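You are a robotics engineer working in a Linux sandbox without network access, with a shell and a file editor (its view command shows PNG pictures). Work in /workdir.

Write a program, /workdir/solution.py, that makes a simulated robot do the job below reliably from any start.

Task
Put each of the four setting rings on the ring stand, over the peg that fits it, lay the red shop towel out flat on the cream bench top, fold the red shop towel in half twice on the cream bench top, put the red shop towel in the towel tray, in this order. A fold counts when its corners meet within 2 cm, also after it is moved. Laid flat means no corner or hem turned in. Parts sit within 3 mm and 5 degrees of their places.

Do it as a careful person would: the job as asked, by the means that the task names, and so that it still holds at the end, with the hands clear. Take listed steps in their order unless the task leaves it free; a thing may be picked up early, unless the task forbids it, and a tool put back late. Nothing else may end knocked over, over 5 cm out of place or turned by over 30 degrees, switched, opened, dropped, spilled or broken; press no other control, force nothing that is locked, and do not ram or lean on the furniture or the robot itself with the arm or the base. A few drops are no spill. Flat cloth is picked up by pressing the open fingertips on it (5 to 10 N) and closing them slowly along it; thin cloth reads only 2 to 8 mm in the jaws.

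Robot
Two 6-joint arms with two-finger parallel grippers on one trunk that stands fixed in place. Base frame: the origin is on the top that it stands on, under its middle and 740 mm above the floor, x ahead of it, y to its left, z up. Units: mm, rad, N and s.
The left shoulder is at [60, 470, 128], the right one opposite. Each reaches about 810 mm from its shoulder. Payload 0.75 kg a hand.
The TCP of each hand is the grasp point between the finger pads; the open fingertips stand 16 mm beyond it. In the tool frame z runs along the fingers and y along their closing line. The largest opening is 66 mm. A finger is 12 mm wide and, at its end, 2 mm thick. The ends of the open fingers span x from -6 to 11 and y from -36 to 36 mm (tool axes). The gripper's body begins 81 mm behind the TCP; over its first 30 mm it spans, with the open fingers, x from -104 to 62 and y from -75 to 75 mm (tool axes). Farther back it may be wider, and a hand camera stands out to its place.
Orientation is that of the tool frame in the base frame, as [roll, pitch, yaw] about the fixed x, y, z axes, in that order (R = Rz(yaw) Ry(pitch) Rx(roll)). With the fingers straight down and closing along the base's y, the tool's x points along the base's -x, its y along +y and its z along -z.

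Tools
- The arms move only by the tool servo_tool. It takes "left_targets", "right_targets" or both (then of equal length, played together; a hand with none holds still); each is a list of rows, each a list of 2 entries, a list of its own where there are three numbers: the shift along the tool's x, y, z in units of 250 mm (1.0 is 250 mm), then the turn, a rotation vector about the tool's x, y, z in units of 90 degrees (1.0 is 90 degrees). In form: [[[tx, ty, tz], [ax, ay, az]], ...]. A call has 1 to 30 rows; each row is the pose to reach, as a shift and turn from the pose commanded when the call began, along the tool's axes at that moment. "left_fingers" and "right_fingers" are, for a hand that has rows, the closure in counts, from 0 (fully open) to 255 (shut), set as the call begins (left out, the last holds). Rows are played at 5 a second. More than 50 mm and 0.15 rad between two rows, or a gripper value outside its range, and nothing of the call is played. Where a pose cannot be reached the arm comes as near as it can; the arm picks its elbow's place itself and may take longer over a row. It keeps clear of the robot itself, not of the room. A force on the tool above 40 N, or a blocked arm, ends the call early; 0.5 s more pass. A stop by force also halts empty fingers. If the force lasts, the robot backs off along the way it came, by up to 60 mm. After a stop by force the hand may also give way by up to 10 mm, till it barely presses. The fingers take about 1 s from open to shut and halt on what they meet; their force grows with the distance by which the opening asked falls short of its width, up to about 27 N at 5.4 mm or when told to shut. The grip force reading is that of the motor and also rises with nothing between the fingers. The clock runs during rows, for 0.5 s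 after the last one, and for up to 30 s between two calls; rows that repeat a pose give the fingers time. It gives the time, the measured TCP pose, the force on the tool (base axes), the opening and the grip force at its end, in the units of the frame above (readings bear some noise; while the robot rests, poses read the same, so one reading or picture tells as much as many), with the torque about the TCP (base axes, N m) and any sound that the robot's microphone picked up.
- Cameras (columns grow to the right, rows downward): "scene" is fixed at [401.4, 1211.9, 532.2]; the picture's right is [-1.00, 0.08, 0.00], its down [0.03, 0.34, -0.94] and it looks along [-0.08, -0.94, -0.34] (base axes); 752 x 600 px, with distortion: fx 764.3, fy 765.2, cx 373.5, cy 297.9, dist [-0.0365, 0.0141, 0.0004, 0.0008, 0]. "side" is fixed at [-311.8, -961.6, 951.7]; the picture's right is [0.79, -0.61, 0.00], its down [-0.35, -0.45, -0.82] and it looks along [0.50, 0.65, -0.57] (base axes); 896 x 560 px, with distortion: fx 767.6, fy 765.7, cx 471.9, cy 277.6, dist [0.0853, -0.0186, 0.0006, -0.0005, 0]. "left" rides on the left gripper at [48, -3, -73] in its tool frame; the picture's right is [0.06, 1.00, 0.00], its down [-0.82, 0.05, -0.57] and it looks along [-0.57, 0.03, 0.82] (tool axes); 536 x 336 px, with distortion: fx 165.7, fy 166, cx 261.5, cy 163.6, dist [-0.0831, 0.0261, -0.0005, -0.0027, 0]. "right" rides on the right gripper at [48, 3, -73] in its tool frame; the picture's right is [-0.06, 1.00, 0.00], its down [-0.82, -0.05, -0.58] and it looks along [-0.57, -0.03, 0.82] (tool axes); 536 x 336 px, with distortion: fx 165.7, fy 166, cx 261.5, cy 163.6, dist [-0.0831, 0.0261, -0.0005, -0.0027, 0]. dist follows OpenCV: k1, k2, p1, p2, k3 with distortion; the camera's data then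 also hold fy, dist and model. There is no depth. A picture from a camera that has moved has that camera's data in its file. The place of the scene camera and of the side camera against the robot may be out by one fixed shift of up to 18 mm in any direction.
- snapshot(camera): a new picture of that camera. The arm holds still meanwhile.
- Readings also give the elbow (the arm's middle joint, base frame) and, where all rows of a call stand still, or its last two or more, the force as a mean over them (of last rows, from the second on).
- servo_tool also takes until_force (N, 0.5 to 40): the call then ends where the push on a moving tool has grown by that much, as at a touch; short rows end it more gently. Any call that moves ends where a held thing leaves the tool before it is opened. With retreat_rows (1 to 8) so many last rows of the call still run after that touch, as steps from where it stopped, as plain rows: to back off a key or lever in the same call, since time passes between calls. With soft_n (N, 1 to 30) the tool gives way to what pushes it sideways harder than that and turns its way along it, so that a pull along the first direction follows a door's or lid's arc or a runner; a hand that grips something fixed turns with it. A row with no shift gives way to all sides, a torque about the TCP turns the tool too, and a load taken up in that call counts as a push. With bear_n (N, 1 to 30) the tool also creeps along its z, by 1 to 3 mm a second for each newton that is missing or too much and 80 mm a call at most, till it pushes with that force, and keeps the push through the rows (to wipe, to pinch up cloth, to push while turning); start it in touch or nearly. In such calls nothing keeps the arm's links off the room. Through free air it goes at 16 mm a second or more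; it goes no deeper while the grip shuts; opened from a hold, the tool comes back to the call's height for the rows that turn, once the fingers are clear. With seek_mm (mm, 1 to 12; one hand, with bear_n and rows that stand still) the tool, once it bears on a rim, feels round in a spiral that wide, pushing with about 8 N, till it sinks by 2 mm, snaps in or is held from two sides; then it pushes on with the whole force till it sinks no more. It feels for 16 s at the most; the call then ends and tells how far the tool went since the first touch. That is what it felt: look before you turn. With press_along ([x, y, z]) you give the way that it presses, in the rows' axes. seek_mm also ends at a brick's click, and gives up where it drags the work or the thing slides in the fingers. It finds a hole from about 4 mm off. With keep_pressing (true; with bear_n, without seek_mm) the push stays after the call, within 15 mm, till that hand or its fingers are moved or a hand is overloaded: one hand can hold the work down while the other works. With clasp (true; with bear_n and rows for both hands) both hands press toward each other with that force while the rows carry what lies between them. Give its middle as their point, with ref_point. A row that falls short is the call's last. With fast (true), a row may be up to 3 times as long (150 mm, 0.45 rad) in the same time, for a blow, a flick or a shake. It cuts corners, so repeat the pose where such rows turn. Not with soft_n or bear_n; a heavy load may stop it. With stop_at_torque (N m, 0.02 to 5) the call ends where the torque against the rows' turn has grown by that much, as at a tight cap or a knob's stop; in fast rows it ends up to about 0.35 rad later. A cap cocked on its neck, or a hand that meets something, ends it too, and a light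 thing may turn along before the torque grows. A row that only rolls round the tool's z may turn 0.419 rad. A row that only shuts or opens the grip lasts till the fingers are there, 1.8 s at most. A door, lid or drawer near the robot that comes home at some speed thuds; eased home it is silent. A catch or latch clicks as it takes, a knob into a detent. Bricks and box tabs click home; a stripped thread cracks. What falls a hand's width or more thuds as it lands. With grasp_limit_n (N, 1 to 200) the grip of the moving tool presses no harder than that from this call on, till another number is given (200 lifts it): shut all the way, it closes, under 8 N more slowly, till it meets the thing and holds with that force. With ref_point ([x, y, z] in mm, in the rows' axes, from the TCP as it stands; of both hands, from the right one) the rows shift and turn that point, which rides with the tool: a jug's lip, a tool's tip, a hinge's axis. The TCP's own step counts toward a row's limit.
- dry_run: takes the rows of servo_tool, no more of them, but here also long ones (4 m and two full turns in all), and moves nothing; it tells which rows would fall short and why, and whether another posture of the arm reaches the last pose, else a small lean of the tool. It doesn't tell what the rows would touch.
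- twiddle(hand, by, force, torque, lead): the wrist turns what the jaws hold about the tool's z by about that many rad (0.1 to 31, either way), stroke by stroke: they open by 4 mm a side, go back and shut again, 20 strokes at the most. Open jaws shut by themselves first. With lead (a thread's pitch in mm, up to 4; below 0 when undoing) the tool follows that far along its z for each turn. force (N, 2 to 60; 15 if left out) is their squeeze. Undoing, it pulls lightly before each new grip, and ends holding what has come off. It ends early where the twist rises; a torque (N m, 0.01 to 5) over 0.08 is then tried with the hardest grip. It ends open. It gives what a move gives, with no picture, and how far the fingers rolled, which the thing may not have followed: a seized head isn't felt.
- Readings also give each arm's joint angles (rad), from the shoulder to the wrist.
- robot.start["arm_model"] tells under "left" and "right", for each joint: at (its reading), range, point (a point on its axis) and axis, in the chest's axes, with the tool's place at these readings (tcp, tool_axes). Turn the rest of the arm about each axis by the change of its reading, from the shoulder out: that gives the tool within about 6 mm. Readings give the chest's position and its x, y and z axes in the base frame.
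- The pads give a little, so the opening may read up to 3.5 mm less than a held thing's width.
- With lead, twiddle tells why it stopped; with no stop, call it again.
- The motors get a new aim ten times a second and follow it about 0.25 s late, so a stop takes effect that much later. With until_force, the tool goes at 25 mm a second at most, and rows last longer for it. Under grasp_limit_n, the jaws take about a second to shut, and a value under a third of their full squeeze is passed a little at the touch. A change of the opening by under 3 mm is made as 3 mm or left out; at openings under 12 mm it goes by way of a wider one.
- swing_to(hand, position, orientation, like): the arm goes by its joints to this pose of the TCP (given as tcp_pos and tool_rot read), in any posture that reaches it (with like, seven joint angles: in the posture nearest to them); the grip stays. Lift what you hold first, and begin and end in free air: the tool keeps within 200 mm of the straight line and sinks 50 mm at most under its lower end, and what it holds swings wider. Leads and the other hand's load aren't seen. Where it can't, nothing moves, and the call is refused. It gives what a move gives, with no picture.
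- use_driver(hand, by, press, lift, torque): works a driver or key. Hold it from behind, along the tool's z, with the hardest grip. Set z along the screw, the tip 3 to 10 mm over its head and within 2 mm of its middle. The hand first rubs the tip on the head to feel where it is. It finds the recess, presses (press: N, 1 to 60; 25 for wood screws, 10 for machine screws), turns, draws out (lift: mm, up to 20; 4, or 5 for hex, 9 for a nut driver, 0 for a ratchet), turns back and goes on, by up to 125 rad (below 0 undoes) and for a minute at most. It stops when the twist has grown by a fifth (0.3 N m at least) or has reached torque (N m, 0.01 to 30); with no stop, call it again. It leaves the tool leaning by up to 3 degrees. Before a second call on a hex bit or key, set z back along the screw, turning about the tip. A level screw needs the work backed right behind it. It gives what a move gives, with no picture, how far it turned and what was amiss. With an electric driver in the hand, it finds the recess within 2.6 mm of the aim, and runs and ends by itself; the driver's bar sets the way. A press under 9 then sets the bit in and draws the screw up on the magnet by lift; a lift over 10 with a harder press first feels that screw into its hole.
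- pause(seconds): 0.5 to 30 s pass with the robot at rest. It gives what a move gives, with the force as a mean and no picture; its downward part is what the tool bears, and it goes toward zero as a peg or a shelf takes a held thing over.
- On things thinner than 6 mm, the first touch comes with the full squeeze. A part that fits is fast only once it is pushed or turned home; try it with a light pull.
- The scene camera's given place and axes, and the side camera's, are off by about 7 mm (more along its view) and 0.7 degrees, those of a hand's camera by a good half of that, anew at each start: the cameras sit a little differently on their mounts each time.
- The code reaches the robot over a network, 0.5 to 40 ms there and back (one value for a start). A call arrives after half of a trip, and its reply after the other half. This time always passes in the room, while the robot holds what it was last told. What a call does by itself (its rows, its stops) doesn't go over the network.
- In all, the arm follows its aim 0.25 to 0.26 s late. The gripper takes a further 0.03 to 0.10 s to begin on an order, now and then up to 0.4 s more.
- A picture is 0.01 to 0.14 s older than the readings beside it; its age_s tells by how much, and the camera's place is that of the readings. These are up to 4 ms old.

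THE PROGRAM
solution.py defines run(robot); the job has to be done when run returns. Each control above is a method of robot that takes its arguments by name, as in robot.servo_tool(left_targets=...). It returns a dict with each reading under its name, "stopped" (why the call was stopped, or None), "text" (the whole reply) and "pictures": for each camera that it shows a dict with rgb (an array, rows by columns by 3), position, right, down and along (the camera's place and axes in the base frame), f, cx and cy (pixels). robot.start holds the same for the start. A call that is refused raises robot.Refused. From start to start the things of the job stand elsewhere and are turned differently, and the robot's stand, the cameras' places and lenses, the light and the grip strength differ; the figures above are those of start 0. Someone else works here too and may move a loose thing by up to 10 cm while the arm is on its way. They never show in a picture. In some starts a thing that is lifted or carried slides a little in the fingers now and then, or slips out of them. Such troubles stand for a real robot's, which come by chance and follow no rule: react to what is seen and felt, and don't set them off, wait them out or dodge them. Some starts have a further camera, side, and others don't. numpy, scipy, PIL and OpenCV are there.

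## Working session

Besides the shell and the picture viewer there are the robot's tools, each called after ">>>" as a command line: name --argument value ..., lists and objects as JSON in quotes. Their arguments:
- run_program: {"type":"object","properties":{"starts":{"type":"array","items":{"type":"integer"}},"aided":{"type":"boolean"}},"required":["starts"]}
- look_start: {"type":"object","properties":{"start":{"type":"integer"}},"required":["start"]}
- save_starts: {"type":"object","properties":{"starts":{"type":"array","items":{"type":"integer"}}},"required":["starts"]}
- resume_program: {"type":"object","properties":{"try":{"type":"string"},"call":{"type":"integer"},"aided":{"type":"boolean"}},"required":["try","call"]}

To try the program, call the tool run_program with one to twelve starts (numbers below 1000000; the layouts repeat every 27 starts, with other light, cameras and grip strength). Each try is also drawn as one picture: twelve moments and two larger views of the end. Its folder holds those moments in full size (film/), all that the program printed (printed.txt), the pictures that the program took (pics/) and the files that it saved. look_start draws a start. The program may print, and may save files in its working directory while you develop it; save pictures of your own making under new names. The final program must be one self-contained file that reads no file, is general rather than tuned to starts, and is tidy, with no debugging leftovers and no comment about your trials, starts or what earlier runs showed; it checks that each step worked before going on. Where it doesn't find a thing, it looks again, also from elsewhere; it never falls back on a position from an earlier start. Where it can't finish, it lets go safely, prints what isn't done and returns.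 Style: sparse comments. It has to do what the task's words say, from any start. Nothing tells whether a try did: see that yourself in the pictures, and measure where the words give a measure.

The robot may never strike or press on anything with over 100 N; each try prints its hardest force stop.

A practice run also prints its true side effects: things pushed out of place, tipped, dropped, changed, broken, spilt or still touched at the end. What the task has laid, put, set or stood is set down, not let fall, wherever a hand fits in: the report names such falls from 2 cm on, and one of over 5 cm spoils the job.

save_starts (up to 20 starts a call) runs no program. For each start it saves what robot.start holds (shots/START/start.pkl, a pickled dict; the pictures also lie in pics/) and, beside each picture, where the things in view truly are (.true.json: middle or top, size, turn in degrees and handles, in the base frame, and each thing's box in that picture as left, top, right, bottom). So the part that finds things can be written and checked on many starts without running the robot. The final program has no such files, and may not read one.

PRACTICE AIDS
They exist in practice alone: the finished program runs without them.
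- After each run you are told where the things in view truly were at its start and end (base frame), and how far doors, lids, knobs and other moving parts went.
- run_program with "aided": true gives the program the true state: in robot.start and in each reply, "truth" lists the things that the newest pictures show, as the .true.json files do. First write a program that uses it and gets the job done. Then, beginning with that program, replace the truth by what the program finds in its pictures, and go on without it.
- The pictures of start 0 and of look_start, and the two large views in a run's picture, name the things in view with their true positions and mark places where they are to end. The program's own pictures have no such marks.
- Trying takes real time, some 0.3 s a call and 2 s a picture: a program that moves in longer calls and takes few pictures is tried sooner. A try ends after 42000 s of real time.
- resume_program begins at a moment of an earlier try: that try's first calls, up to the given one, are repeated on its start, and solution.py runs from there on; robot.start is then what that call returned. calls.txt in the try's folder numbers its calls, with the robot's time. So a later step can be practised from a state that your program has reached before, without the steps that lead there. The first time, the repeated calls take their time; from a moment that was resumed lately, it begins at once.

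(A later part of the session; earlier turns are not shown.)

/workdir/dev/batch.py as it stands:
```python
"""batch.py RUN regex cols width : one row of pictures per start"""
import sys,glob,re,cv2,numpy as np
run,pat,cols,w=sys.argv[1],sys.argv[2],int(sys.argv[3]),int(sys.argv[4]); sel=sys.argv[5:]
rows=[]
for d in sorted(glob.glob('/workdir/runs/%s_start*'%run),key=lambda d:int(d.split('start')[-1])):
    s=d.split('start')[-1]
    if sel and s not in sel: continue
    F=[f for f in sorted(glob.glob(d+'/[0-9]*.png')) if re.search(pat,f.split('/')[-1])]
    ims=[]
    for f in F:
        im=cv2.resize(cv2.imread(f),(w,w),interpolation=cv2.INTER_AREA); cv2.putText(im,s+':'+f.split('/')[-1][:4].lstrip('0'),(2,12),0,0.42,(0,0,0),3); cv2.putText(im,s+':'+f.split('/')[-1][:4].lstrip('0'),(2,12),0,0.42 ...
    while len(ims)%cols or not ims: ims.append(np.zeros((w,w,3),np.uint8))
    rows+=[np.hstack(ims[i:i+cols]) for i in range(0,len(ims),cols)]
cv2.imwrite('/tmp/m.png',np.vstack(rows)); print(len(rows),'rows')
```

>>> run_program --starts '[1,3,4,7,10,13,14,16,18,22]' --aided true

```text
start 1: the program crashed; ended at 553 s after 359 calls; force stops 1, the hardest at 50 N; side effects: none; picture: runs/036_start1/film.png
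truly, at the start (base frame, mm): ring stand middle [521.0, 296.0, 21.0], turned 118.0 degrees; tiny setting ring middle [547.0, -1.0, 8.0], turned -171.0 degrees; small setting ring middle [665.0, -152.0, 8.0], turned 128.0 degrees; middle setting ring middle [455.0, -119.0, 8.0], turned 163.0 degrees; large setting ring middle [490.0, 90.0, 8.0], turned -60.0 degrees; red shop towel middle [338.0, 380.0, 18.0], its own corners [[318.0, 374.0, 1.0], [287.0, 315.0, 20.0], [287.0, 292.0, 12.0], [400.0, 445.0, 1.0]], 24% lying open; cream bench top top [335.0, 30.0, 0.0], turned -90.0 degrees; towel tray top [320.0, -320.0, 4.0], turned -90.0 degrees; towel tray middle [320.0, -320.0, 15.0], turned -90.0 degrees
truly, at the end (base frame, mm): ring stand middle [521.0, 295.0, 21.0], turned 118.0 degrees; tiny setting ring middle [564.0, 213.0, 28.0], turned 176.0 degrees; small setting ring middle [539.0, 259.0, 28.0], turned 170.0 degrees; middle setting ring middle [512.0, 310.0, 28.0], turned -156.0 degrees; large setting ring middle [481.0, 369.0, 28.0], turned -62.0 degrees; red shop towel middle [28.0, -147.0, 21.0], its own corners [[78.0, -136.0, 1.0], [29.0, -160.0, 1.0], [67.0, -51.0, 1.0], [-49.0, -101.0, 28.0]], 21% lying open; cream bench top top [335.0, 30.0, 0.0], turned -90.0 degrees; towel tray top [320.0, -320.0, 4.0], turned -90.0 degrees; towel tray middle [320.0, -320.0, 15.0], turned -90.0 degrees
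Traceback (most recent call last):
  File "solution.py", line 1757, in run
    cloth(rig,world)
    ~~~~~^^^^^^^^^^^
  File "solution.py", line 1743, in cloth
    shape=T.spread(shape or T.search()); stage(T,'flat')
  File "solution.py", line 1667, in spread
    self.unfurl(shape, misses)
    ~~~~~~~~~~~^^^^^^^^^^^^^^^
  File "solution.py", line 1613, in unfurl
    holder, out = self.take_outermost(shape, attempt)
                  ~~~~~~~~~~~~~~~~~~~^^^^^^^^^^^^^^^^
  File "solution.py", line 1590, in take_outermost
    return self.take((cost - 0.04 * norm(tip - shape.centre), *grip)
           ~~~~~~~~~^^^^^^^^^^^^^^^^^^^^^^^^^^^^^^^^^^^^^^^^^^^^^^^^
  File "solution.py", line 1585, in take
    self.gather({hand: T}, width, 8, high=6)
    ~~~~~~~~~~~^^^^^^^^^^^^^^^^^^^^^^^^^^^^^
  File "solution.py", line 1454, in gather
    rig.creep(h, [shifted(T, (high + z) * UP) for z in (24, 13, 6, 1)])
    ~~~~~~~~~^^^^^^^^^^^^^^^^^^^^^^^^^^^^^^^^^^^^^^^^^^^^^^^^^^^^^^^^^^
  File "solution.py", line 372, in creep
    self.send(self.within_row_limits({hand: rows + rows[-1:]}))
    ~~~~~~~~~^^^^^^^^^^^^^^^^^^^^^^^^^^^^^^^^^^^^^^^^^^^^^^^^^^
  File "solution.py", line 255, in send
    self.call("servo_tool", **arguments)
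    ~~~~~~~~~^^^^^^^^^^^^^^^^^^^^^^^^^^^
  File "solution.py", line 223, in call
    reply = getattr(self.robot, tool)(**arguments)
  File "/workdir/dev/dbg.py", line 20, in f
    r=getattr(s.r,n)(**k); STATE['n']+=1; _note(r); STATE['last']=r; return r
Refused: row 1 steps farther than a row can; nothing moved

start 3: the program crashed; ended at 2221 s after 1652 calls; force stops 3, the hardest at 51 N; side effects: none; picture: runs/036_start3/film.png
truly, at the start (base frame, mm): ring stand middle [570.0, 260.0, 21.0], turned 19.0 degrees; tiny setting ring middle [351.0, 41.0, 8.0], turned 4.0 degrees; small setting ring middle [543.0, -434.0, 8.0], turned 14.0 degrees; middle setting ring middle [579.0, -7.0, 8.0], turned 16.0 degrees; large setting ring middle [450.0, 118.0, 8.0], turned -154.0 degrees; red shop towel middle [306.0, 360.0, 16.0], its own corners [[279.0, 352.0, 1.0], [255.0, 291.0, 19.0], [257.0, 308.0, 21.0], [370.0, 458.0, 1.0]], 26% lying open; cream bench top top [335.0, 30.0, 0.0], turned -90.0 degrees; towel tray top [320.0, -320.0, 4.0], turned -90.0 degrees; towel tray middle [320.0, -320.0, 15.0], turned -90.0 degrees
truly, at the end (base frame, mm): ring stand middle [579.0, 252.0, 21.0], turned 16.0 degrees; tiny setting ring middle [490.0, 228.0, 28.0], turned 40.0 degrees; small setting ring middle [540.0, 242.0, 28.0], turned 137.0 degrees; middle setting ring middle [596.0, 257.0, 28.0], turned 63.0 degrees; large setting ring middle [660.0, 275.0, 28.0], turned -103.0 degrees; red shop towel middle [156.0, -141.0, 18.0], its own corners [[207.0, -11.0, 1.0], [117.0, -90.0, 1.0], [32.0, -243.0, 1.0], [219.0, -171.0, 1.0]], 27% lying open; cream bench top top [335.0, 30.0, 0.0], turned -90.0 degrees; towel tray top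 [332.0, -357.0, 4.0], turned -90.0 degrees; towel tray middle [332.0, -357.0, 15.0], turned -90.0 degrees
iddle ring
trouble can't find the middle ring
trouble can't find the middle ring
trouble can't find the middle ring
trouble can't find the middle ring
trouble can't find the middle ring
trouble can't find the middle ring
trouble can't find the middle ring
trouble can't find the middle ring
trouble can't find the middle ring
Traceback (most recent call last):
  File "solution.py", line 1757, in run
    cloth(rig,world)
    ~~~~~^^^^^^^^^^^
  File "solution.py", line 1743, in cloth
    shape=T.spread(shape or T.search()); stage(T,'flat')
  File "solution.py", line 1667, in spread
    self.unfurl(shape, misses)
    ~~~~~~~~~~~^^^^^^^^^^^^^^^
  File "solution.py", line 1613, in unfurl
    holder, out = self.take_outermost(shape, attempt)
                  ~~~~~~~~~~~~~~~~~~~^^^^^^^^^^^^^^^^
  File "solution.py", line 1590, in take_outermost
    return self.take((cost - 0.04 * norm(tip - shape.centre), *grip)
           ~~~~~~~~~^^^^^^^^^^^^^^^^^^^^^^^^^^^^^^^^^^^^^^^^^^^^^^^^
  File "solution.py", line 1585, in take
    self.gather({hand: T}, width, 8, high=6)
    ~~~~~~~~~~~^^^^^^^^^^^^^^^^^^^^^^^^^^^^^
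  File "solution.py", line 1454, in gather
    rig.creep(h, [shifted(T, (high + z) * UP) for z in (24, 13, 6, 1)])
    ~~~~~~~~~^^^^^^^^^^^^^^^^^^^^^^^^^^^^^^^^^^^^^^^^^^^^^^^^^^^^^^^^^^
  File "solution.py", line 372, in creep
    self.send(self.within_row_limits({hand: rows + rows[-1:]}))
    ~~~~~~~~~^^^^^^^^^^^^^^^^^^^^^^^^^^^^^^^^^^^^^^^^^^^^^^^^^^
  File "solution.py", line 255, in send
    self.call("servo_tool", **arguments)
    ~~~~~~~~~^^^^^^^^^^^^^^^^^^^^^^^^^^^
  File "solution.py", line 223, in call
    reply = getattr(self.robot, tool)(**arguments)
  File "/workdir/dev/dbg.py", line 20, in f
    r=getattr(s.r,n)(**k); STATE['n']+=1; _note(r); STATE['last']=r; return r
Refused: row 1 steps farther than a row can; nothing moved

start 4: the program crashed; ended at 523 s after 353 calls; force stops 0; side effects: none; picture: runs/036_start4/film.png
truly, at the start (base frame, mm): ring stand middle [560.0, 264.0, 21.0], turned -152.0 degrees; tiny setting ring middle [477.0, -7.0, 8.0], turned 144.0 degrees; small setting ring middle [543.0, -361.0, 8.0], turned -165.0 degrees; middle setting ring middle [651.0, -282.0, 8.0], turned 96.0 degrees; large setting ring middle [498.0, -98.0, 8.0], turned 33.0 degrees; red shop towel middle [349.0, 376.0, 18.0], its own corners [[330.0, 380.0, 1.0], [271.0, 357.0, 18.0], [290.0, 329.0, 11.0], [439.0, 419.0, 1.0]], 27% lying open; cream bench top top [335.0, 30.0, 0.0], turned -90.0 degrees; towel tray top [320.0, -320.0, 4.0], turned -90.0 degrees; towel tray middle [320.0, -320.0, 15.0], turned -90.0 degrees
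truly, at the end (base frame, mm): ring stand middle [563.0, 264.0, 21.0], turned -153.0 degrees; tiny setting ring middle [644.0, 306.0, 28.0], turned -146.0 degrees; small setting ring middle [598.0, 283.0, 28.0], turned -172.0 degrees; middle setting ring middle [547.0, 256.0, 28.0], turned -180.0 degrees; large setting ring middle [488.0, 226.0, 28.0], turned 110.0 degrees; red shop towel middle [210.0, 64.0, 20.0], its own corners [[214.0, 25.0, 1.0], [220.0, 11.0, 9.0], [323.0, 113.0, 1.0], [253.0, 105.0, 1.0]], 19% lying open; cream bench top top [335.0, 30.0, 0.0], turned -90.0 degrees; towel tray top [320.0, -320.0, 4.0], turned -90.0 degrees; towel tray middle [320.0, -320.0, 15.0], turned -90.0 degrees
he held thing left the tool; the commanded pose is now the measured one
trouble stopped in row 6 (left hand): the held thing left the tool; the commanded pose is now the measured one
trouble stopped in row 8 (right hand): the held thing left the tool; the commanded pose is now the measured one
trouble missed the middle ring
Traceback (most recent call last):
  File "solution.py", line 1757, in run
    cloth(rig,world)
    ~~~~~^^^^^^^^^^^
  File "solution.py", line 1743, in cloth
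    shape=T.spread(shape or T.search()); stage(T,'flat')
  File "solution.py", line 1667, in spread
    self.unfurl(shape, misses)
    ~~~~~~~~~~~^^^^^^^^^^^^^^^
  File "solution.py", line 1613, in unfurl
    holder, out = self.take_outermost(shape, attempt)
                  ~~~~~~~~~~~~~~~~~~~^^^^^^^^^^^^^^^^
  File "solution.py", line 1590, in take_outermost
    return self.take((cost - 0.04 * norm(tip - shape.centre), *grip)
           ~~~~~~~~~^^^^^^^^^^^^^^^^^^^^^^^^^^^^^^^^^^^^^^^^^^^^^^^^
  File "solution.py", line 1585, in take
    self.gather({hand: T}, width, 8, high=6)
    ~~~~~~~~~~~^^^^^^^^^^^^^^^^^^^^^^^^^^^^^
  File "solution.py", line 1454, in gather
    rig.creep(h, [shifted(T, (high + z) * UP) for z in (24, 13, 6, 1)])
    ~~~~~~~~~^^^^^^^^^^^^^^^^^^^^^^^^^^^^^^^^^^^^^^^^^^^^^^^^^^^^^^^^^^
  File "solution.py", line 372, in creep
    self.send(self.within_row_limits({hand: rows + rows[-1:]}))
    ~~~~~~~~~^^^^^^^^^^^^^^^^^^^^^^^^^^^^^^^^^^^^^^^^^^^^^^^^^^
  File "solution.py", line 255, in send
    self.call("servo_tool", **arguments)
    ~~~~~~~~~^^^^^^^^^^^^^^^^^^^^^^^^^^^
  File "solution.py", line 223, in call
    reply = getattr(self.robot, tool)(**arguments)
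  File "/workdir/dev/dbg.py", line 20, in f
    r=getattr(s.r,n)(**k); STATE['n']+=1; _note(r); STATE['last']=r; return r
Refused: row 1 steps farther than a row can; nothing moved

start 7: the program ran to its end; ended at 2014 s after 1399 calls; force stops 12, the hardest at 64 N; side effects: none; picture: runs/036_start7/film.png
truly, at the start (base frame, mm): ring stand middle [527.0, 318.0, 21.0], turned 86.0 degrees; tiny setting ring middle [417.0, 4.0, 8.0], turned 16.0 degrees; small setting ring middle [631.0, -111.0, 8.0], turned 122.0 degrees; middle setting ring middle [618.0, -465.0, 8.0], turned -24.0 degrees; large setting ring middle [552.0, -157.0, 8.0], turned 102.0 degrees; red shop towel middle [273.0, 329.0, 19.0], its own corners [[255.0, 321.0, 1.0], [223.0, 259.0, 10.0], [207.0, 273.0, 7.0], [371.0, 427.0, 4.0]], 22% lying open; cream bench top top [335.0, 30.0, 0.0], turned -90.0 degrees; towel tray top [320.0, -320.0, 4.0], turned -90.0 degrees; towel tray middle [320.0, -320.0, 15.0], turned -90.0 degrees
truly, at the end (base frame, mm): ring stand middle [528.0, 317.0, 21.0], turned 87.0 degrees; tiny setting ring middle [523.0, 225.0, 28.0], turned -120.0 degrees; small setting ring middle [526.0, 277.0, 28.0], turned 72.0 degrees; middle setting ring middle [375.0, -64.0, 8.0], turned 12.0 degrees; large setting ring middle [329.0, 227.0, 8.0], turned -136.0 degrees; red shop towel middle [240.0, 12.0, 5.0], its own corners [[111.0, -83.0, 1.0], [411.0, -105.0, 1.0], [344.0, 193.0, 6.0], [118.0, 117.0, 1.0]], 81% lying open; cream bench top top [335.0, 30.0, 0.0], turned -90.0 degrees; towel tray top [320.0, -320.0, 4.0], turned -90.0 degrees; towel tray middle [320.0, -320.0, 15.0], turned -90.0 degrees
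trouble stopped in row 6 (left hand): the held thing left the tool; the commanded pose is now the measured one
trouble the small ring sits high on its peg
trouble stopped in row 23 (right hand): the held thing left the tool; the commanded pose is now the measured one
trouble the large ring doesn't go on its peg
trouble can't find the small ring
trouble stopped in row 4 (right hand): the force on the tool passed its limit at 40 N (the readings are from after the stop); the commanded pose is now the measured one
trouble stopped in row 3 (left hand): the force on the tool passed its limit at 48 N (the readings are from after the stop); the commanded pose is now the measured one
trouble can't find the small ring
trouble stopped in row 3 (right hand): the force on the tool passed its limit at 40 N (the readings are from after the stop); the commanded pose is now the measured one
trouble stopped in row 3 (left hand): the force on the tool passed its limit at 40 N (the readings are from after the stop); the commanded pose is now the measured one
trouble can't find the small ring
trouble stopped in row 3 (right hand): the force on the tool passed its limit at 40 N (the readings are from after the stop); the commanded pose is now the measured one
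trouble stopped in row 3 (left hand): the force on the tool passed its limit at 48 N (the readings are from after the stop); the commanded pose is now the measured one
trouble can't find the small ring
trouble stopped in row 3 (right hand): the force on the tool passed its limit at 40 N (the readings are from after the stop); the commanded pose is now the measured one
trouble stopped in row 3 (left hand): the force on the tool passed its limit at 64 N (the readings are from after the stop); the commanded pose is now the measured one
trouble can't find the small ring
trouble stopped in row 3 (right hand): the force on the tool passed its limit at 40 N (the readings are from after the stop); the commanded pose is now the measured one
trouble stopped in row 3 (left hand): the force on the tool passed its limit at 47 N (the readings are from after the stop); the commanded pose is now the measured one
trouble can't find the small ring
trouble stopped in row 3 (right hand): the force on the tool passed its limit at 40 N (the readings are from after the stop); the commanded pose is now the measured one

start 10: the program crashed; ended at 3168 s after 2360 calls; force stops 1, the hardest at 40 N; side effects: none; picture: runs/036_start10/film.png
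truly, at the start (base frame, mm): ring stand middle [523.0, 306.0, 21.0], turned 7.0 degrees; tiny setting ring middle [628.0, -235.0, 8.0], turned -108.0 degrees; small setting ring middle [564.0, -315.0, 8.0], turned 28.0 degrees; middle setting ring middle [498.0, -215.0, 8.0], turned 88.0 degrees; large setting ring middle [581.0, -113.0, 8.0], turned 62.0 degrees; red shop towel middle [303.0, 429.0, 20.0], its own corners [[286.0, 424.0, 1.0], [237.0, 378.0, 16.0], [253.0, 390.0, 19.0], [338.0, 532.0, 1.0]], 22% lying open; cream bench top top [335.0, 30.0, 0.0], turned -90.0 degrees; towel tray top [320.0, -320.0, 4.0], turned -90.0 degrees; towel tray middle [320.0, -320.0, 15.0], turned -90.0 degrees
truly, at the end (base frame, mm): ring stand middle [524.0, 305.0, 21.0], turned 7.0 degrees; tiny setting ring middle [433.0, 294.0, 28.0], turned -19.0 degrees; small setting ring middle [485.0, 300.0, 28.0], turned 113.0 degrees; middle setting ring middle [542.0, 308.0, 28.0], turned -177.0 degrees; large setting ring middle [608.0, 316.0, 28.0], turned 28.0 degrees; red shop towel middle [271.0, -82.0, 17.0], its own corners [[222.0, 62.0, 4.0], [306.0, -160.0, 3.0], [235.0, -176.0, 5.0], [283.0, -30.0, 11.0]], 29% lying open; cream bench top top [335.0, 30.0, 0.0], turned -90.0 degrees; towel tray top [320.0, -320.0, 4.0], turned -90.0 degrees
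iddle ring
trouble can't find the middle ring
trouble can't find the middle ring
trouble can't find the middle ring
trouble can't find the middle ring
trouble can't find the middle ring
trouble can't find the middle ring
trouble can't find the middle ring
trouble can't find the middle ring
trouble can't find the middle ring
Traceback (most recent call last):
  File "solution.py", line 1757, in run
    cloth(rig,world)
    ~~~~~^^^^^^^^^^^
  File "solution.py", line 1743, in cloth
    shape=T.spread(shape or T.search()); stage(T,'flat')
  File "solution.py", line 1667, in spread
    self.unfurl(shape, misses)
    ~~~~~~~~~~~^^^^^^^^^^^^^^^
  File "solution.py", line 1613, in unfurl
    holder, out = self.take_outermost(shape, attempt)
                  ~~~~~~~~~~~~~~~~~~~^^^^^^^^^^^^^^^^
  File "solution.py", line 1590, in take_outermost
    return self.take((cost - 0.04 * norm(tip - shape.centre), *grip)
           ~~~~~~~~~^^^^^^^^^^^^^^^^^^^^^^^^^^^^^^^^^^^^^^^^^^^^^^^^
  File "solution.py", line 1585, in take
    self.gather({hand: T}, width, 8, high=6)
    ~~~~~~~~~~~^^^^^^^^^^^^^^^^^^^^^^^^^^^^^
  File "solution.py", line 1454, in gather
    rig.creep(h, [shifted(T, (high + z) * UP) for z in (24, 13, 6, 1)])
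    ~~~~~~~~~^^^^^^^^^^^^^^^^^^^^^^^^^^^^^^^^^^^^^^^^^^^^^^^^^^^^^^^^^^
  File "solution.py", line 372, in creep
    self.send(self.within_row_limits({hand: rows + rows[-1:]}))
    ~~~~~~~~~^^^^^^^^^^^^^^^^^^^^^^^^^^^^^^^^^^^^^^^^^^^^^^^^^^
  File "solution.py", line 255, in send
    self.call("servo_tool", **arguments)
    ~~~~~~~~~^^^^^^^^^^^^^^^^^^^^^^^^^^^
  File "solution.py", line 223, in call
    reply = getattr(self.robot, tool)(**arguments)
  File "/workdir/dev/dbg.py", line 20, in f
    r=getattr(s.r,n)(**k); STATE['n']+=1; _note(r); STATE['last']=r; return r
Refused: row 1 steps farther than a row can; nothing moved

start 13: the program ran to its end; ended at 1113 s after 632 calls; force stops 0; side effects: none; picture: runs/036_start13/film.png
truly, at the start (base frame, mm): ring stand middle [579.0, 304.0, 21.0], turned -146.0 degrees; tiny setting ring middle [404.0, -546.0, 8.0], turned -106.0 degrees; small setting ring middle [540.0, -369.0, 8.0], turned -37.0 degrees; middle setting ring middle [526.0, -223.0, 8.0], turned -151.0 degrees; large setting ring middle [652.0, -296.0, 8.0], turned -109.0 degrees; red shop towel middle [265.0, 337.0, 17.0], its own corners [[238.0, 333.0, 1.0], [201.0, 272.0, 7.0], [188.0, 291.0, 29.0], [381.0, 425.0, 1.0]], 24% lying open; cream bench top top [335.0, 30.0, 0.0], turned -90.0 degrees; towel tray top [320.0, -320.0, 4.0], turned -90.0 degrees; towel tray middle [320.0, -320.0, 15.0], turned -90.0 degrees
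truly, at the end (base frame, mm): ring stand middle [581.0, 303.0, 21.0], turned -147.0 degrees; tiny setting ring middle [658.0, 354.0, 28.0], turned -23.0 degrees; small setting ring middle [614.0, 326.0, 28.0], turned -60.0 degrees; middle setting ring middle [566.0, 294.0, 28.0], turned -41.0 degrees; large setting ring middle [510.0, 258.0, 28.0], turned 17.0 degrees; red shop towel middle [249.0, 12.0, 3.0], its own corners [[93.0, -126.0, 1.0], [392.0, -142.0, 14.0], [401.0, 167.0, 5.0], [105.0, 143.0, 2.0]], 95% lying open; cream bench top top [335.0, 30.0, 0.0], turned -90.0 degrees; towel tray top [320.0, -320.0, 4.0], turned -90.0 degrees; towel tray middle [320.0, -320.0, 15.0], turned -90.0 degrees
trouble stopped in row 12 (left hand): the held thing left the tool; the commanded pose is now the measured one
trouble the large ring has slipped

start 14: the program ran to its end; ended at 815 s after 458 calls; force stops 0; side effects: none; picture: runs/036_start14/film.png
truly, at the start (base frame, mm): ring stand middle [573.0, 317.0, 21.0], turned -172.0 degrees; tiny setting ring middle [362.0, -146.0, 8.0], turned 79.0 degrees; small setting ring middle [640.0, -104.0, 8.0], turned 159.0 degrees; middle setting ring middle [424.0, -32.0, 8.0], turned -3.0 degrees; large setting ring middle [457.0, 54.0, 8.0], turned -129.0 degrees; red shop towel middle [324.0, 411.0, 18.0], its own corners [[305.0, 405.0, 1.0], [264.0, 354.0, 17.0], [282.0, 340.0, 18.0], [361.0, 525.0, 1.0]], 25% lying open; cream bench top top [335.0, 30.0, 0.0], turned -90.0 degrees; towel tray top [320.0, -320.0, 4.0], turned -90.0 degrees; towel tray middle [320.0, -320.0, 15.0], turned -90.0 degrees
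truly, at the end (base frame, mm): ring stand middle [575.0, 316.0, 21.0], turned -172.0 degrees; tiny setting ring middle [666.0, 329.0, 28.0], turned 144.0 degrees; small setting ring middle [615.0, 321.0, 28.0], turned -100.0 degrees; middle setting ring middle [557.0, 314.0, 28.0], turned 56.0 degrees; large setting ring middle [492.0, 305.0, 28.0], turned -97.0 degrees; red shop towel middle [199.0, -147.0, 16.0], its own corners [[177.0, -219.0, 1.0], [241.0, -196.0, 41.0], [190.0, -23.0, 2.0], [270.0, -146.0, 6.0]], 28% lying open; cream bench top top [335.0, 30.0, 0.0], turned -90.0 degrees; towel tray top [320.0, -320.0, 4.0], turned -90.0 degrees; towel tray middle [320.0, -320.0, 15.0], turned -90.0 degrees
trouble stopped in row 7 (right hand): the held thing left the tool; the commanded pose is now the measured one
trouble missed the large ring

start 16: the program crashed; ended at 464 s after 307 calls; force stops 0; side effects: shop towel is still touched; picture: runs/036_start16/film.png
truly, at the start (base frame, mm): ring stand middle [538.0, 333.0, 21.0], turned 70.0 degrees; tiny setting ring middle [508.0, -317.0, 8.0], turned 37.0 degrees; small setting ring middle [585.0, -272.0, 8.0], turned 72.0 degrees; middle setting ring middle [445.0, -54.0, 8.0], turned -118.0 degrees; large setting ring middle [519.0, 147.0, 8.0], turned 161.0 degrees; red shop towel middle [343.0, 358.0, 15.0], its own corners [[314.0, 357.0, 1.0], [281.0, 300.0, 24.0], [309.0, 297.0, 8.0], [411.0, 414.0, 1.0]], 30% lying open; cream bench top top [335.0, 30.0, 0.0], turned -90.0 degrees; towel tray top [320.0, -320.0, 4.0], turned -90.0 degrees; towel tray middle [320.0, -320.0, 15.0], turned -90.0 degrees
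truly, at the end (base frame, mm): ring stand middle [540.0, 333.0, 21.0], turned 69.0 degrees; tiny setting ring middle [507.0, 247.0, 28.0], turned 110.0 degrees; small setting ring middle [526.0, 295.0, 28.0], turned 81.0 degrees; middle setting ring middle [547.0, 349.0, 28.0], turned 12.0 degrees; large setting ring middle [570.0, 411.0, 28.0], turned -90.0 degrees; red shop towel middle [278.0, -113.0, 91.0], its own corners [[287.0, -160.0, 81.0], [325.0, -138.0, 139.0], [304.0, -100.0, 1.0], [239.0, -56.0, 1.0]], 16% lying open; cream bench top top [335.0, 30.0, 0.0], turned -90.0 degrees; towel tray top [320.0, -320.0, 4.0], turned -90.0 degrees; towel tray middle [320.0, -320.0, 15.0], turned -90.0 degrees
Traceback (most recent call last):
  File "solution.py", line 1757, in run
    cloth(rig,world)
    ~~~~~^^^^^^^^^^^
  File "solution.py", line 1743, in cloth
    shape=T.spread(shape or T.search()); stage(T,'flat')
  File "solution.py", line 1667, in spread
    self.unfurl(shape, misses)
    ~~~~~~~~~~~^^^^^^^^^^^^^^^
  File "solution.py", line 1623, in unfurl
    self.take(self.tip_grips(free, shape, shape.extreme(-AHEAD), attempt, self.arms[holder].true[:2, 3]))
    ~~~~~~~~~^^^^^^^^^^^^^^^^^^^^^^^^^^^^^^^^^^^^^^^^^^^^^^^^^^^^^^^^^^^^^^^^^^^^^^^^^^^^^^^^^^^^^^^^^^^^
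  File "solution.py", line 1585, in take
    self.gather({hand: T}, width, 8, high=6)
    ~~~~~~~~~~~^^^^^^^^^^^^^^^^^^^^^^^^^^^^^
  File "solution.py", line 1454, in gather
    rig.creep(h, [shifted(T, (high + z) * UP) for z in (24, 13, 6, 1)])
    ~~~~~~~~~^^^^^^^^^^^^^^^^^^^^^^^^^^^^^^^^^^^^^^^^^^^^^^^^^^^^^^^^^^
  File "solution.py", line 372, in creep
    self.send(self.within_row_limits({hand: rows + rows[-1:]}))
    ~~~~~~~~~^^^^^^^^^^^^^^^^^^^^^^^^^^^^^^^^^^^^^^^^^^^^^^^^^^
  File "solution.py", line 255, in send
    self.call("servo_tool", **arguments)
    ~~~~~~~~~^^^^^^^^^^^^^^^^^^^^^^^^^^^
  File "solution.py", line 223, in call
    reply = getattr(self.robot, tool)(**arguments)
  File "/workdir/dev/dbg.py", line 20, in f
    r=getattr(s.r,n)(**k); STATE['n']+=1; _note(r); STATE['last']=r; return r
Refused: row 1 steps farther than a row can; nothing moved

start 18: the program crashed; ended at 1645 s after 1026 calls; force stops 1, the hardest at 42 N; side effects: none; picture: runs/036_start18/film.png
truly, at the start (base frame, mm): ring stand middle [573.0, 352.0, 21.0], turned 25.0 degrees; tiny setting ring middle [565.0, -458.0, 8.0], turned 111.0 degrees; small setting ring middle [625.0, -298.0, 8.0], turned -117.0 degrees; middle setting ring middle [292.0, -130.0, 8.0], turned 80.0 degrees; large setting ring middle [575.0, 195.0, 8.0], turned 143.0 degrees; red shop towel middle [279.0, 414.0, 19.0], its own corners [[271.0, 399.0, 1.0], [239.0, 345.0, 12.0], [203.0, 372.0, 10.0], [316.0, 544.0, 1.0]], 22% lying open; cream bench top top [335.0, 30.0, 0.0], turned -90.0 degrees; towel tray top [320.0, -320.0, 4.0], turned -90.0 degrees; towel tray middle [320.0, -320.0, 15.0], turned -90.0 degrees
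truly, at the end (base frame, mm): ring stand middle [574.0, 352.0, 21.0], turned 26.0 degrees; tiny setting ring middle [490.0, 312.0, 28.0], turned -123.0 degrees; small setting ring middle [538.0, 335.0, 28.0], turned -49.0 degrees; middle setting ring middle [590.0, 360.0, 28.0], turned 153.0 degrees; large setting ring middle [650.0, 388.0, 28.0], turned 162.0 degrees; red shop towel middle [203.0, -96.0, 13.0], its own corners [[175.0, 52.0, 14.0], [155.0, -106.0, 1.0], [63.0, -208.0, 1.0], [245.0, 12.0, 10.0]], 30% lying open; cream bench top top [335.0, 30.0, 0.0], turned -90.0 degrees; towel tray top [320.0, -320.0, 4.0], turned -90.0 degrees
trouble missed the tiny ring
trouble the ring stand has moved
trouble the ring stand has moved
trouble the large ring has slipped
trouble the ring stand has moved
trouble the ring stand has moved
trouble the ring stand has moved
trouble the ring stand has moved
Traceback (most recent call last):
  File "solution.py", line 1757, in run
    cloth(rig,world)
    ~~~~~^^^^^^^^^^^
  File "solution.py", line 1743, in cloth
    shape=T.spread(shape or T.search()); stage(T,'flat')
  File "solution.py", line 1667, in spread
    self.unfurl(shape, misses)
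    ~~~~~~~~~~~^^^^^^^^^^^^^^^
  File "solution.py", line 1613, in unfurl
    holder, out = self.take_outermost(shape, attempt)
                  ~~~~~~~~~~~~~~~~~~~^^^^^^^^^^^^^^^^
  File "solution.py", line 1590, in take_outermost
    return self.take((cost - 0.04 * norm(tip - shape.centre), *grip)
           ~~~~~~~~~^^^^^^^^^^^^^^^^^^^^^^^^^^^^^^^^^^^^^^^^^^^^^^^^
  File "solution.py", line 1585, in take
    self.gather({hand: T}, width, 8, high=6)
    ~~~~~~~~~~~^^^^^^^^^^^^^^^^^^^^^^^^^^^^^
  File "solution.py", line 1454, in gather
    rig.creep(h, [shifted(T, (high + z) * UP) for z in (24, 13, 6, 1)])
    ~~~~~~~~~^^^^^^^^^^^^^^^^^^^^^^^^^^^^^^^^^^^^^^^^^^^^^^^^^^^^^^^^^^
  File "solution.py", line 372, in creep
    self.send(self.within_row_limits({hand: rows + rows[-1:]}))
    ~~~~~~~~~^^^^^^^^^^^^^^^^^^^^^^^^^^^^^^^^^^^^^^^^^^^^^^^^^^
  File "solution.py", line 255, in send
    self.call("servo_tool", **arguments)
    ~~~~~~~~~^^^^^^^^^^^^^^^^^^^^^^^^^^^
  File "solution.py", line 223, in call
    reply = getattr(self.robot, tool)(**arguments)
  File "/workdir/dev/dbg.py", line 20, in f
    r=getattr(s.r,n)(**k); STATE['n']+=1; _note(r); STATE['last']=r; return r
Refused: row 1 steps farther than a row can; nothing moved

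start 22: the program ran to its end; ended at 1100 s after 576 calls; force stops 0; side effects: none; picture: runs/036_start22/film.png
truly, at the start (base frame, mm): ring stand middle [526.0, 300.0, 21.0], turned -2.0 degrees; tiny setting ring middle [491.0, -150.0, 8.0], turned 160.0 degrees; small setting ring middle [490.0, 10.0, 8.0], turned 19.0 degrees; middle setting ring middle [600.0, -405.0, 8.0], turned 69.0 degrees; large setting ring middle [342.0, -21.0, 8.0], turned -117.0 degrees; red shop towel middle [278.0, 352.0, 21.0], its own corners [[262.0, 347.0, 1.0], [256.0, 238.0, 1.0], [205.0, 307.0, 15.0], [350.0, 415.0, 1.0]], 22% lying open; cream bench top top [335.0, 30.0, 0.0], turned -90.0 degrees; towel tray top [320.0, -320.0, 4.0], turned -90.0 degrees; towel tray middle [320.0, -320.0, 15.0], turned -90.0 degrees
truly, at the end (base frame, mm): ring stand middle [527.0, 300.0, 21.0], turned -2.0 degrees; tiny setting ring middle [434.0, 305.0, 28.0], turned -114.0 degrees; small setting ring middle [487.0, 302.0, 28.0], turned 55.0 degrees; middle setting ring middle [545.0, 299.0, 28.0], turned -177.0 degrees; large setting ring middle [611.0, 297.0, 28.0], turned -74.0 degrees; red shop towel middle [494.0, -6.0, 9.0], its own corners [[463.0, -52.0, 25.0], [456.0, -55.0, 1.0], [516.0, -144.0, 29.0], [497.0, 85.0, 2.0]], 28% lying open; cream bench top top [335.0, 30.0, 0.0], turned -90.0 degrees; towel tray top [320.0, -320.0, 4.0], turned -90.0 degrees; towel tray middle [320.0, -320.0, 15.0], turned -90.0 degrees
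```

```bash
cd /workdir/runs; for s in 3 10; do echo "== $s"; grep -v 'creep\|calib\|across\|^ \[' 036_start$s/log.txt | cut -c1-170 | awk '/can.t find/{n++} n<2' | tail -22; done
```

```text
== 3
[140 212s]   pressed 2.50 [ 4.01 -1.25 17.56] [-4.   1.9 14. ]
[141 216s]   pressed 3.00 [ 4.31 -1.45 17.46] [-0.4  0.5 11.4]
[143 218s] TROUBLE the large ring doesn't go on its peg
[146 224s]   set down [-3.63 -0.94 -7.62]
[153 233s] ring at [ 469.18 -407.     16.  ] [np.float64(0.41), np.float64(0.71), np.float64(0.34), 0.0]
[155 236s] pick small right lean 0.00 share 0.95 shift [0.08 0.07 0.  ]
[160 243s]   width 36.00 D 38.00 [ 0.76 -0.28  1.24]
[163 250s]   set down [-0.37  0.42 -3.06]
[170 264s] ring at [324.18   5.19  16.  ] [np.float64(0.53), np.float64(0.96), np.float64(0.37), 0.0]
[172 267s] pick small left lean 0.00 share 0.97 shift [-0.07 -0.13  0.  ]
[177 273s]   width 36.00 D 38.00 [-2.49 -0.44 -2.65]
[179 278s]   hold 2.62 [2.54 0.   5.13] [1.58 0.56 0.92] w 36.00
[179 278s]   stand [ 0.41 -0.99  0.01] 79 0.87
[185 288s]   pressed 1.50 [-1.17 -1.11  4.94] [0.5 0.5 1. ]
[186 292s]   pressed 2.50 [-1.14 -1.21  2.28] [-1.9  2.1 14.2]
[188 295s] TROUBLE can't find the middle ring
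[316 445s] look_around ['middle ring']
[319 451s] ring at [577. 406.  16.] [0.0, np.float64(0.0), np.float64(0.27), np.float64(0.93)]
[319 451s] ring at [539. 235.  16.] [np.float64(0.42), np.float64(0.3), np.float64(0.0), np.float64(0.0)]
[319 451s] ring at [588. 242.  16.] [np.float64(0.35), np.float64(0.0), np.float64(0.41), np.float64(0.0)]
[321 454s] pick large left lean 20.00 share 0.81 shift [-0.54  0.83  0.  ]
[325 464s] TROUBLE stopped in row 3 (left hand): the force on the tool passed its limit at 47 N (the readings are from after the stop); the commanded pose is now the meas
== 10
[173 266s]   pressed 2.50 [ 1.01 -0.82 14.65] [-1.1  1.1 13.3]
[174 270s]   pressed 3.00 [ 0.42 -0.91 11.25] [-2.6  0.5  5.1]
[181 280s]   pushed home 10.39
[182 281s] TROUBLE the middle ring sits high on its peg
[187 288s] ring at [ 577.95 -112.01   16.  ] [np.float64(0.27), np.float64(0.0), np.float64(0.52), np.float64(0.99)]
[189 291s] pick large right lean 20.00 share 0.99 shift [-0.07 -0.24  0.  ]
[194 297s]   width 53.50 D 54.00 [0.54 0.11 0.84]
[197 304s]   set down [0.77 1.48 0.68]
[204 317s] ring at [248.52  82.23  16.  ] [np.float64(0.45), np.float64(0.23), np.float64(0.51), np.float64(0.97)]
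[206 320s] pick large left lean 0.00 share 0.99 shift [ 0.36 -0.13  0.  ]
[211 326s]   width 51.80 D 54.00 [-0.42  0.27 -0.2 ]
[213 332s]   hold 3.47 [ 0.43 -0.    2.7 ] [0.19 0.97 0.1 ] w 51.80
[213 332s]   stand [ 1.22 -1.26 -0.01] 55 0.98
[219 341s]   pressed 1.50 [0.58 0.28 2.71] [ 6.2 -1.3  9.9]
[225 350s] ring at [371.76  80.89  16.  ] [np.float64(0.99), np.float64(0.45), np.float64(0.26), np.float64(0.27)]
[227 353s] pick tiny left lean 0.00 share 0.99 shift [0.56 0.11 0.  ]
[232 360s]   width 30.40 D 32.00 [ 0.09 -1.    0.12]
[234 363s]   hold 3.94 [-0.09  0.    2.38] [0.06 1.15 0.02] w 30.40
[234 363s]   stand [-1.23  1.34  0.01] 70 0.79
[240 373s]   pressed 1.50 [-0.1   0.47 -0.24] [-2.4  0.3 15.6]
[242 376s] TROUBLE can't find the middle ring
[370 522s] look_around ['middle ring']
```

```bash
cd /workdir/runs && for s in 7 18; do echo "== $s"; grep -v 'creep\|calib\|across\|^ \[\|ring at' 036_start$s/log.txt | cut -c1-150 | awk '/can.t find|stand has moved/{n++} n<3' | tail -32; done
```

```text
== 7
[134 205s] pick middle right lean 0.00 share 0.90 shift [0.96 0.39 0.  ]
[139 212s]   width 45.30 D 46.00 [-0.5  -1.15  1.57]
[140 218s] TROUBLE stopped in row 23 (right hand): the held thing left the tool; the commanded pose is now the measured one
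[149 229s] pick large right lean 5.00 share 0.95 shift [0.2  0.53 0.  ]
[154 235s]   width 52.70 D 54.00 [-3.32  0.21 -3.78]
[157 243s]   set down [ 0.07  0.64 -2.65]
[166 258s] pick large left lean 0.00 share 0.96 shift [-0.23  0.02  0.  ]
[171 264s]   width 53.30 D 54.00 [ 0.4  -0.    0.16]
[173 269s]   hold 2.74 [-0.39  0.    2.34] [-0.12  0.01 -0.08] w 52.60
[173 269s]   stand [ 0.69 -0.34  0.  ] 63 0.95
[179 279s]   pressed 1.50 [10.91 -2.12 22.77] [-2.6 -0.7  6.1]
[180 283s]   pressed 2.50 [11.5  -1.98 22.02] [ 1.1 -1.2 12.9]
[181 288s]   pressed 3.00 [11.71 -1.47 21.84] [ 0.6 -0.9 14.6]
[183 290s] TROUBLE the large ring doesn't go on its peg
[186 296s]   set down [ 0.31  0.19 -0.24]
[194 306s] pick tiny left lean 0.00 share 0.96 shift [ 0.07 -0.26  0.  ]
[199 312s]   width 30.90 D 32.00 [0.08 0.02 0.53]
[201 315s]   hold 4.20 [-0.08 -0.    1.97] [0.13 0.28 0.09] w 30.90
[201 315s]   stand [ 0.94 -0.77 -0.  ] 48 0.84
[207 325s]   pressed 1.50 [-0.27  0.88 -0.01] [ 0.8  1.1 15.9]
[209 329s] TROUBLE can't find the small ring
[337 478s] look_around ['small ring']
[343 490s] pick middle right lean 0.00 share 0.89 shift [-0.12  0.2   0.  ]
[347 498s] TROUBLE stopped in row 4 (right hand): the force on the tool passed its limit at 40 N (the readings are from after the stop); the commanded
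[356 511s] pick large left lean 0.00 share 0.95 shift [1.07 0.05 0.  ]
[360 521s] TROUBLE stopped in row 3 (left hand): the force on the tool passed its limit at 48 N (the readings are from after the stop); the commanded 
[360 521s] TROUBLE can't find the small ring
[488 671s] look_around ['small ring']
[493 682s] pick middle right lean 0.00 share 0.85 shift [-0.08 -0.05  0.  ]
[497 689s] TROUBLE stopped in row 3 (right hand): the force on the tool passed its limit at 40 N (the readings are from after the stop); the commanded
[504 701s] pick large left lean 0.00 share 0.89 shift [-0.03  0.55  0.  ]
[508 710s] TROUBLE stopped in row 3 (left hand): the force on the tool passed its limit at 40 N (the readings are from after the stop); the commanded 
== 18
[150 227s]   pressed 1.50 [ 0.87 -0.24 -3.08] [-3.4  0.4 11.8]
[158 237s] pick large left lean 15.00 share 0.99 shift [ 0.28 -0.18  0.  ]
[163 244s]   width 52.20 D 54.00 [2.37 1.69 1.49]
[165 249s]   hold 2.44 [-3.66 -0.    2.48] [0.41 0.84 0.24] w 52.20
[165 249s]   stand [ 0.01 -0.58 -0.  ] 9 0.24
[165 249s] TROUBLE the ring stand has moved
[168 258s]   set down [0.18 0.1  1.3 ]
[235 337s] look_around []
[239 346s] pick tiny right lean 0.00 share 0.99 shift [-0.07 -0.08  0.  ]
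[244 352s]   width 31.10 D 32.00 [-0.61 -0.36  0.22]
[247 361s]   set down [ 0.94 -1.08 -3.79]
[256 377s] pick tiny left lean 0.00 share 0.99 shift [ 0.22 -0.02  0.  ]
[261 384s]   width 30.30 D 32.00 [ 0.25 -0.75 -0.8 ]
[263 389s]   hold 3.93 [-0.24  0.    3.3 ] [0.26 0.27 0.15] w 30.30
[263 389s]   stand [-0.39  0.38  0.01] 78 0.81
[269 399s]   pressed 1.50 [-0.3  -0.83 -2.81] [-1.9  2.1 16.3]
[277 410s] pick large left lean 15.00 share 0.97 shift [-0.3   0.11  0.  ]
[282 416s]   width 51.80 D 54.00 [0.01 0.54 1.36]
[284 422s]   hold 2.43 [-1.31 -0.    2.61] [0.28 0.69 0.15] w 51.80
[284 422s]   stand [-1.16  1.19 -0.03] 11 0.33
[284 422s] TROUBLE the ring stand has moved
[287 431s]   set down [-0.42  0.3  -3.27]
[354 512s] look_around []
[358 520s] pick large left lean 20.00 share 0.99 shift [-0.38  0.15  0.  ]
[363 527s]   width 51.80 D 54.00 [-0.14 -0.09 -0.97]
[365 532s]   hold 2.13 [-1.55  0.    5.41] [ 2.98 -0.47  1.76] w 51.80
[365 532s] TROUBLE the large ring has slipped
[368 539s]   set down [-2.1   0.72 -4.13]
[376 548s] pick large left lean 20.00 share 0.97 shift [-0.6   0.09  0.  ]
[381 555s]   width 51.80 D 54.00 [-0.22  0.5   0.14]
[383 559s]   hold 2.28 [-1.49 -0.    4.3 ] [1.73 0.19 1.05] w 51.80
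[383 559s]   stand [-2.43  2.88 -0.03] 20 0.74
```

```bash
cd /workdir/runs && grep -A6 '^\[343 ' 036_start7/log.txt | cut -c1-150; for s in 1 4 16; do echo "== $s"; sed -n '/RINGS/,$p' 036_start$s/log.txt | grep -v 'checkpoint' | cut -c1-190 | tail -9; done; grep -c . 036_start7/calls.txt; sed -n '330,338p' 036_start7/calls.txt | cut -c1-200; grep -i 'short' 036_start7/calls.txt | head -3
```

```text
[343 490s] pick middle right lean 0.00 share 0.89 shift [-0.12  0.2   0.  ]
[345 493s]     creep [37.28 65.7  -7.35] 7.95 F [ 4.9  5.8 -0.2]
[346 497s]     creep [-11.25  -3.14  -7.98] 1.80 F [7.2 8.7 4.4]
[347 498s] TROUBLE stopped in row 4 (right hand): the force on the tool passed its limit at 40 N (the readings are from after the stop); the commanded
[352 506s] ring at [543.  228.5  16. ] [np.float64(0.36), np.float64(0.41), np.float64(0.0), np.float64(0.0)]
[352 506s] ring at [545.  287.5  16. ] [np.float64(0.23), np.float64(0.0), np.float64(0.3), np.float64(0.0)]
[354 508s] ring at [399.  205.5  16. ] [np.float64(0.0), np.float64(0.3), np.float64(0.53), np.float64(0.96)]
== 1
[337 518s]   pressed right at [ -30. -158.] err [-0.3  0.7  1.9] closing -0.3 lean 0.00 F 10.95 w 53.80
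[338 521s]   shut right at [ -30. -158.] err [0.9 0.6 3. ] closing -1.1 lean 0.00 F 10.48 w 7.40
[339 522s]   hoist [2.4]
[341 528s]   hang1 [[144, -80, 298], [100, -56, 357], [172, 60, 345], [103, 12, 346]]
[344 535s] TROUBLE can't see the towel
[350 544s] shape area 0.22 len [129, 138, 114, 144] bow [21, 18, 15, 24] corners [[70, -49], [-62, -89], [-43, -202], [99, -175]] | true [[78, -136, 1], [29, -160, 1], [67, -51, 1], [-49, -1
[353 544s] shape area 0.22 len [130, 138, 115, 143] bow [21, 18, 15, 23] corners [[70, -49], [-62, -89], [-42, -202], [99, -176]] | true [[78, -136, 1], [29, -160, 1], [67, -51, 1], [-49, -1
[356 546s] shape area 0.22 len [130, 138, 115, 142] bow [21, 18, 16, 23] corners [[70, -49], [-62, -89], [-41, -203], [99, -176]] | true [[78, -136, 1], [29, -160, 1], [67, -51, 1], [-49, -1
[356 546s] spread 3 area 0.22 misfit 192.17
== 4
[332 486s]     creep [ 0.18 -0.04 -0.3 ] 0.18 F [ 1.4 -0.4  2.2]
[333 486s]     creep [-0.18  0.13 -0.06] 0.17 F [ 0.8 -1.4  2.9]
[334 489s]   pressed left at [296. 338.] err [ 1.3 -0.8  1.9] closing -1.3 lean 0.00 F 10.59 w 44.00
[335 492s]   shut left at [296. 338.] err [-0.7 -0.2  2. ] closing 0.1 lean 0.00 F 10.71 w 3.60
[336 492s]   hoist [0.85]
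[339 498s]   hang1 [[214, 150, 129], [186, 170, 389], [201, 186, 398], [238, 224, 99]]
[343 504s] TROUBLE can't see the towel
[350 513s] shape area 0.18 len [43, 181, 113, 180] bow [14, 26, 18, 18] corners [[297, 120], [125, 60], [194, -29], [329, 91]] | true [[214, 25, 1], [220, 11, 9], [323, 113, 1], [253, 105, 1
[350 513s] spread 1 area 0.18 misfit 264.48
== 16
[289 431s]     creep [ 0.64 -0.33 -1.22] 0.09 F [1.  2.3 1. ]
[290 433s]   pressed right at [255.  50.] err [1.6 2.2 2.1] closing -2.7 lean 0.00 F 9.56 w 44.00
[291 440s]   shut right at [255.  50.] err [1.5 1.9 1.9] closing -2.4 lean 0.00 F 9.38 w 1.80
[292 441s]   hoist [0.3 0.3]
[294 452s]   stretch left 263.46 281.90 [ 0.64 -5.04  3.47] [2.2, 1.8]
[296 453s]   hang2 [[108, -100, 183], [131, -100, 229], [131, 99, 115], [121, 152, 282]]
[301 461s] shape area 0.05 len [30, 118, 64, 79] bow [2, 0, 2, 9] corners [[220, -69], [336, -94], [312, -34], [233, -41]] | true [[287, -160, 81], [325, -138, 139], [304, -100, 1], [239, -5
[303 462s] shape area 0.08 len [69, 89, 99, 80] bow [7, 1, 27, 10] corners [[220, -109], [306, -135], [313, -36], [234, -41]] | true [[287, -160, 81], [325, -138, 139], [304, -100, 1], [239,
[305 463s] shape area 0.08 len [72, 85, 102, 80] bow [8, 1, 27, 10] corners [[221, -111], [303, -138], [314, -36], [234, -40]] | true [[287, -160, 81], [325, -138, 139], [304, -100, 1], [239
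1399
330 468.3 s snapshot
331 471.8 s servo_tool
332 472.8 s pause
333 472.8 s snapshot
334 475.4 s servo_tool
335 476.4 s pause
336 476.4 s snapshot
337 478.3 s servo_tool
338 482.5 s servo_tool
```

```bash
cd /workdir && python3 dev/batch.py 036 shape 14 135 1 4 16 13 14 22 7 10
```

```text
11 rows
```

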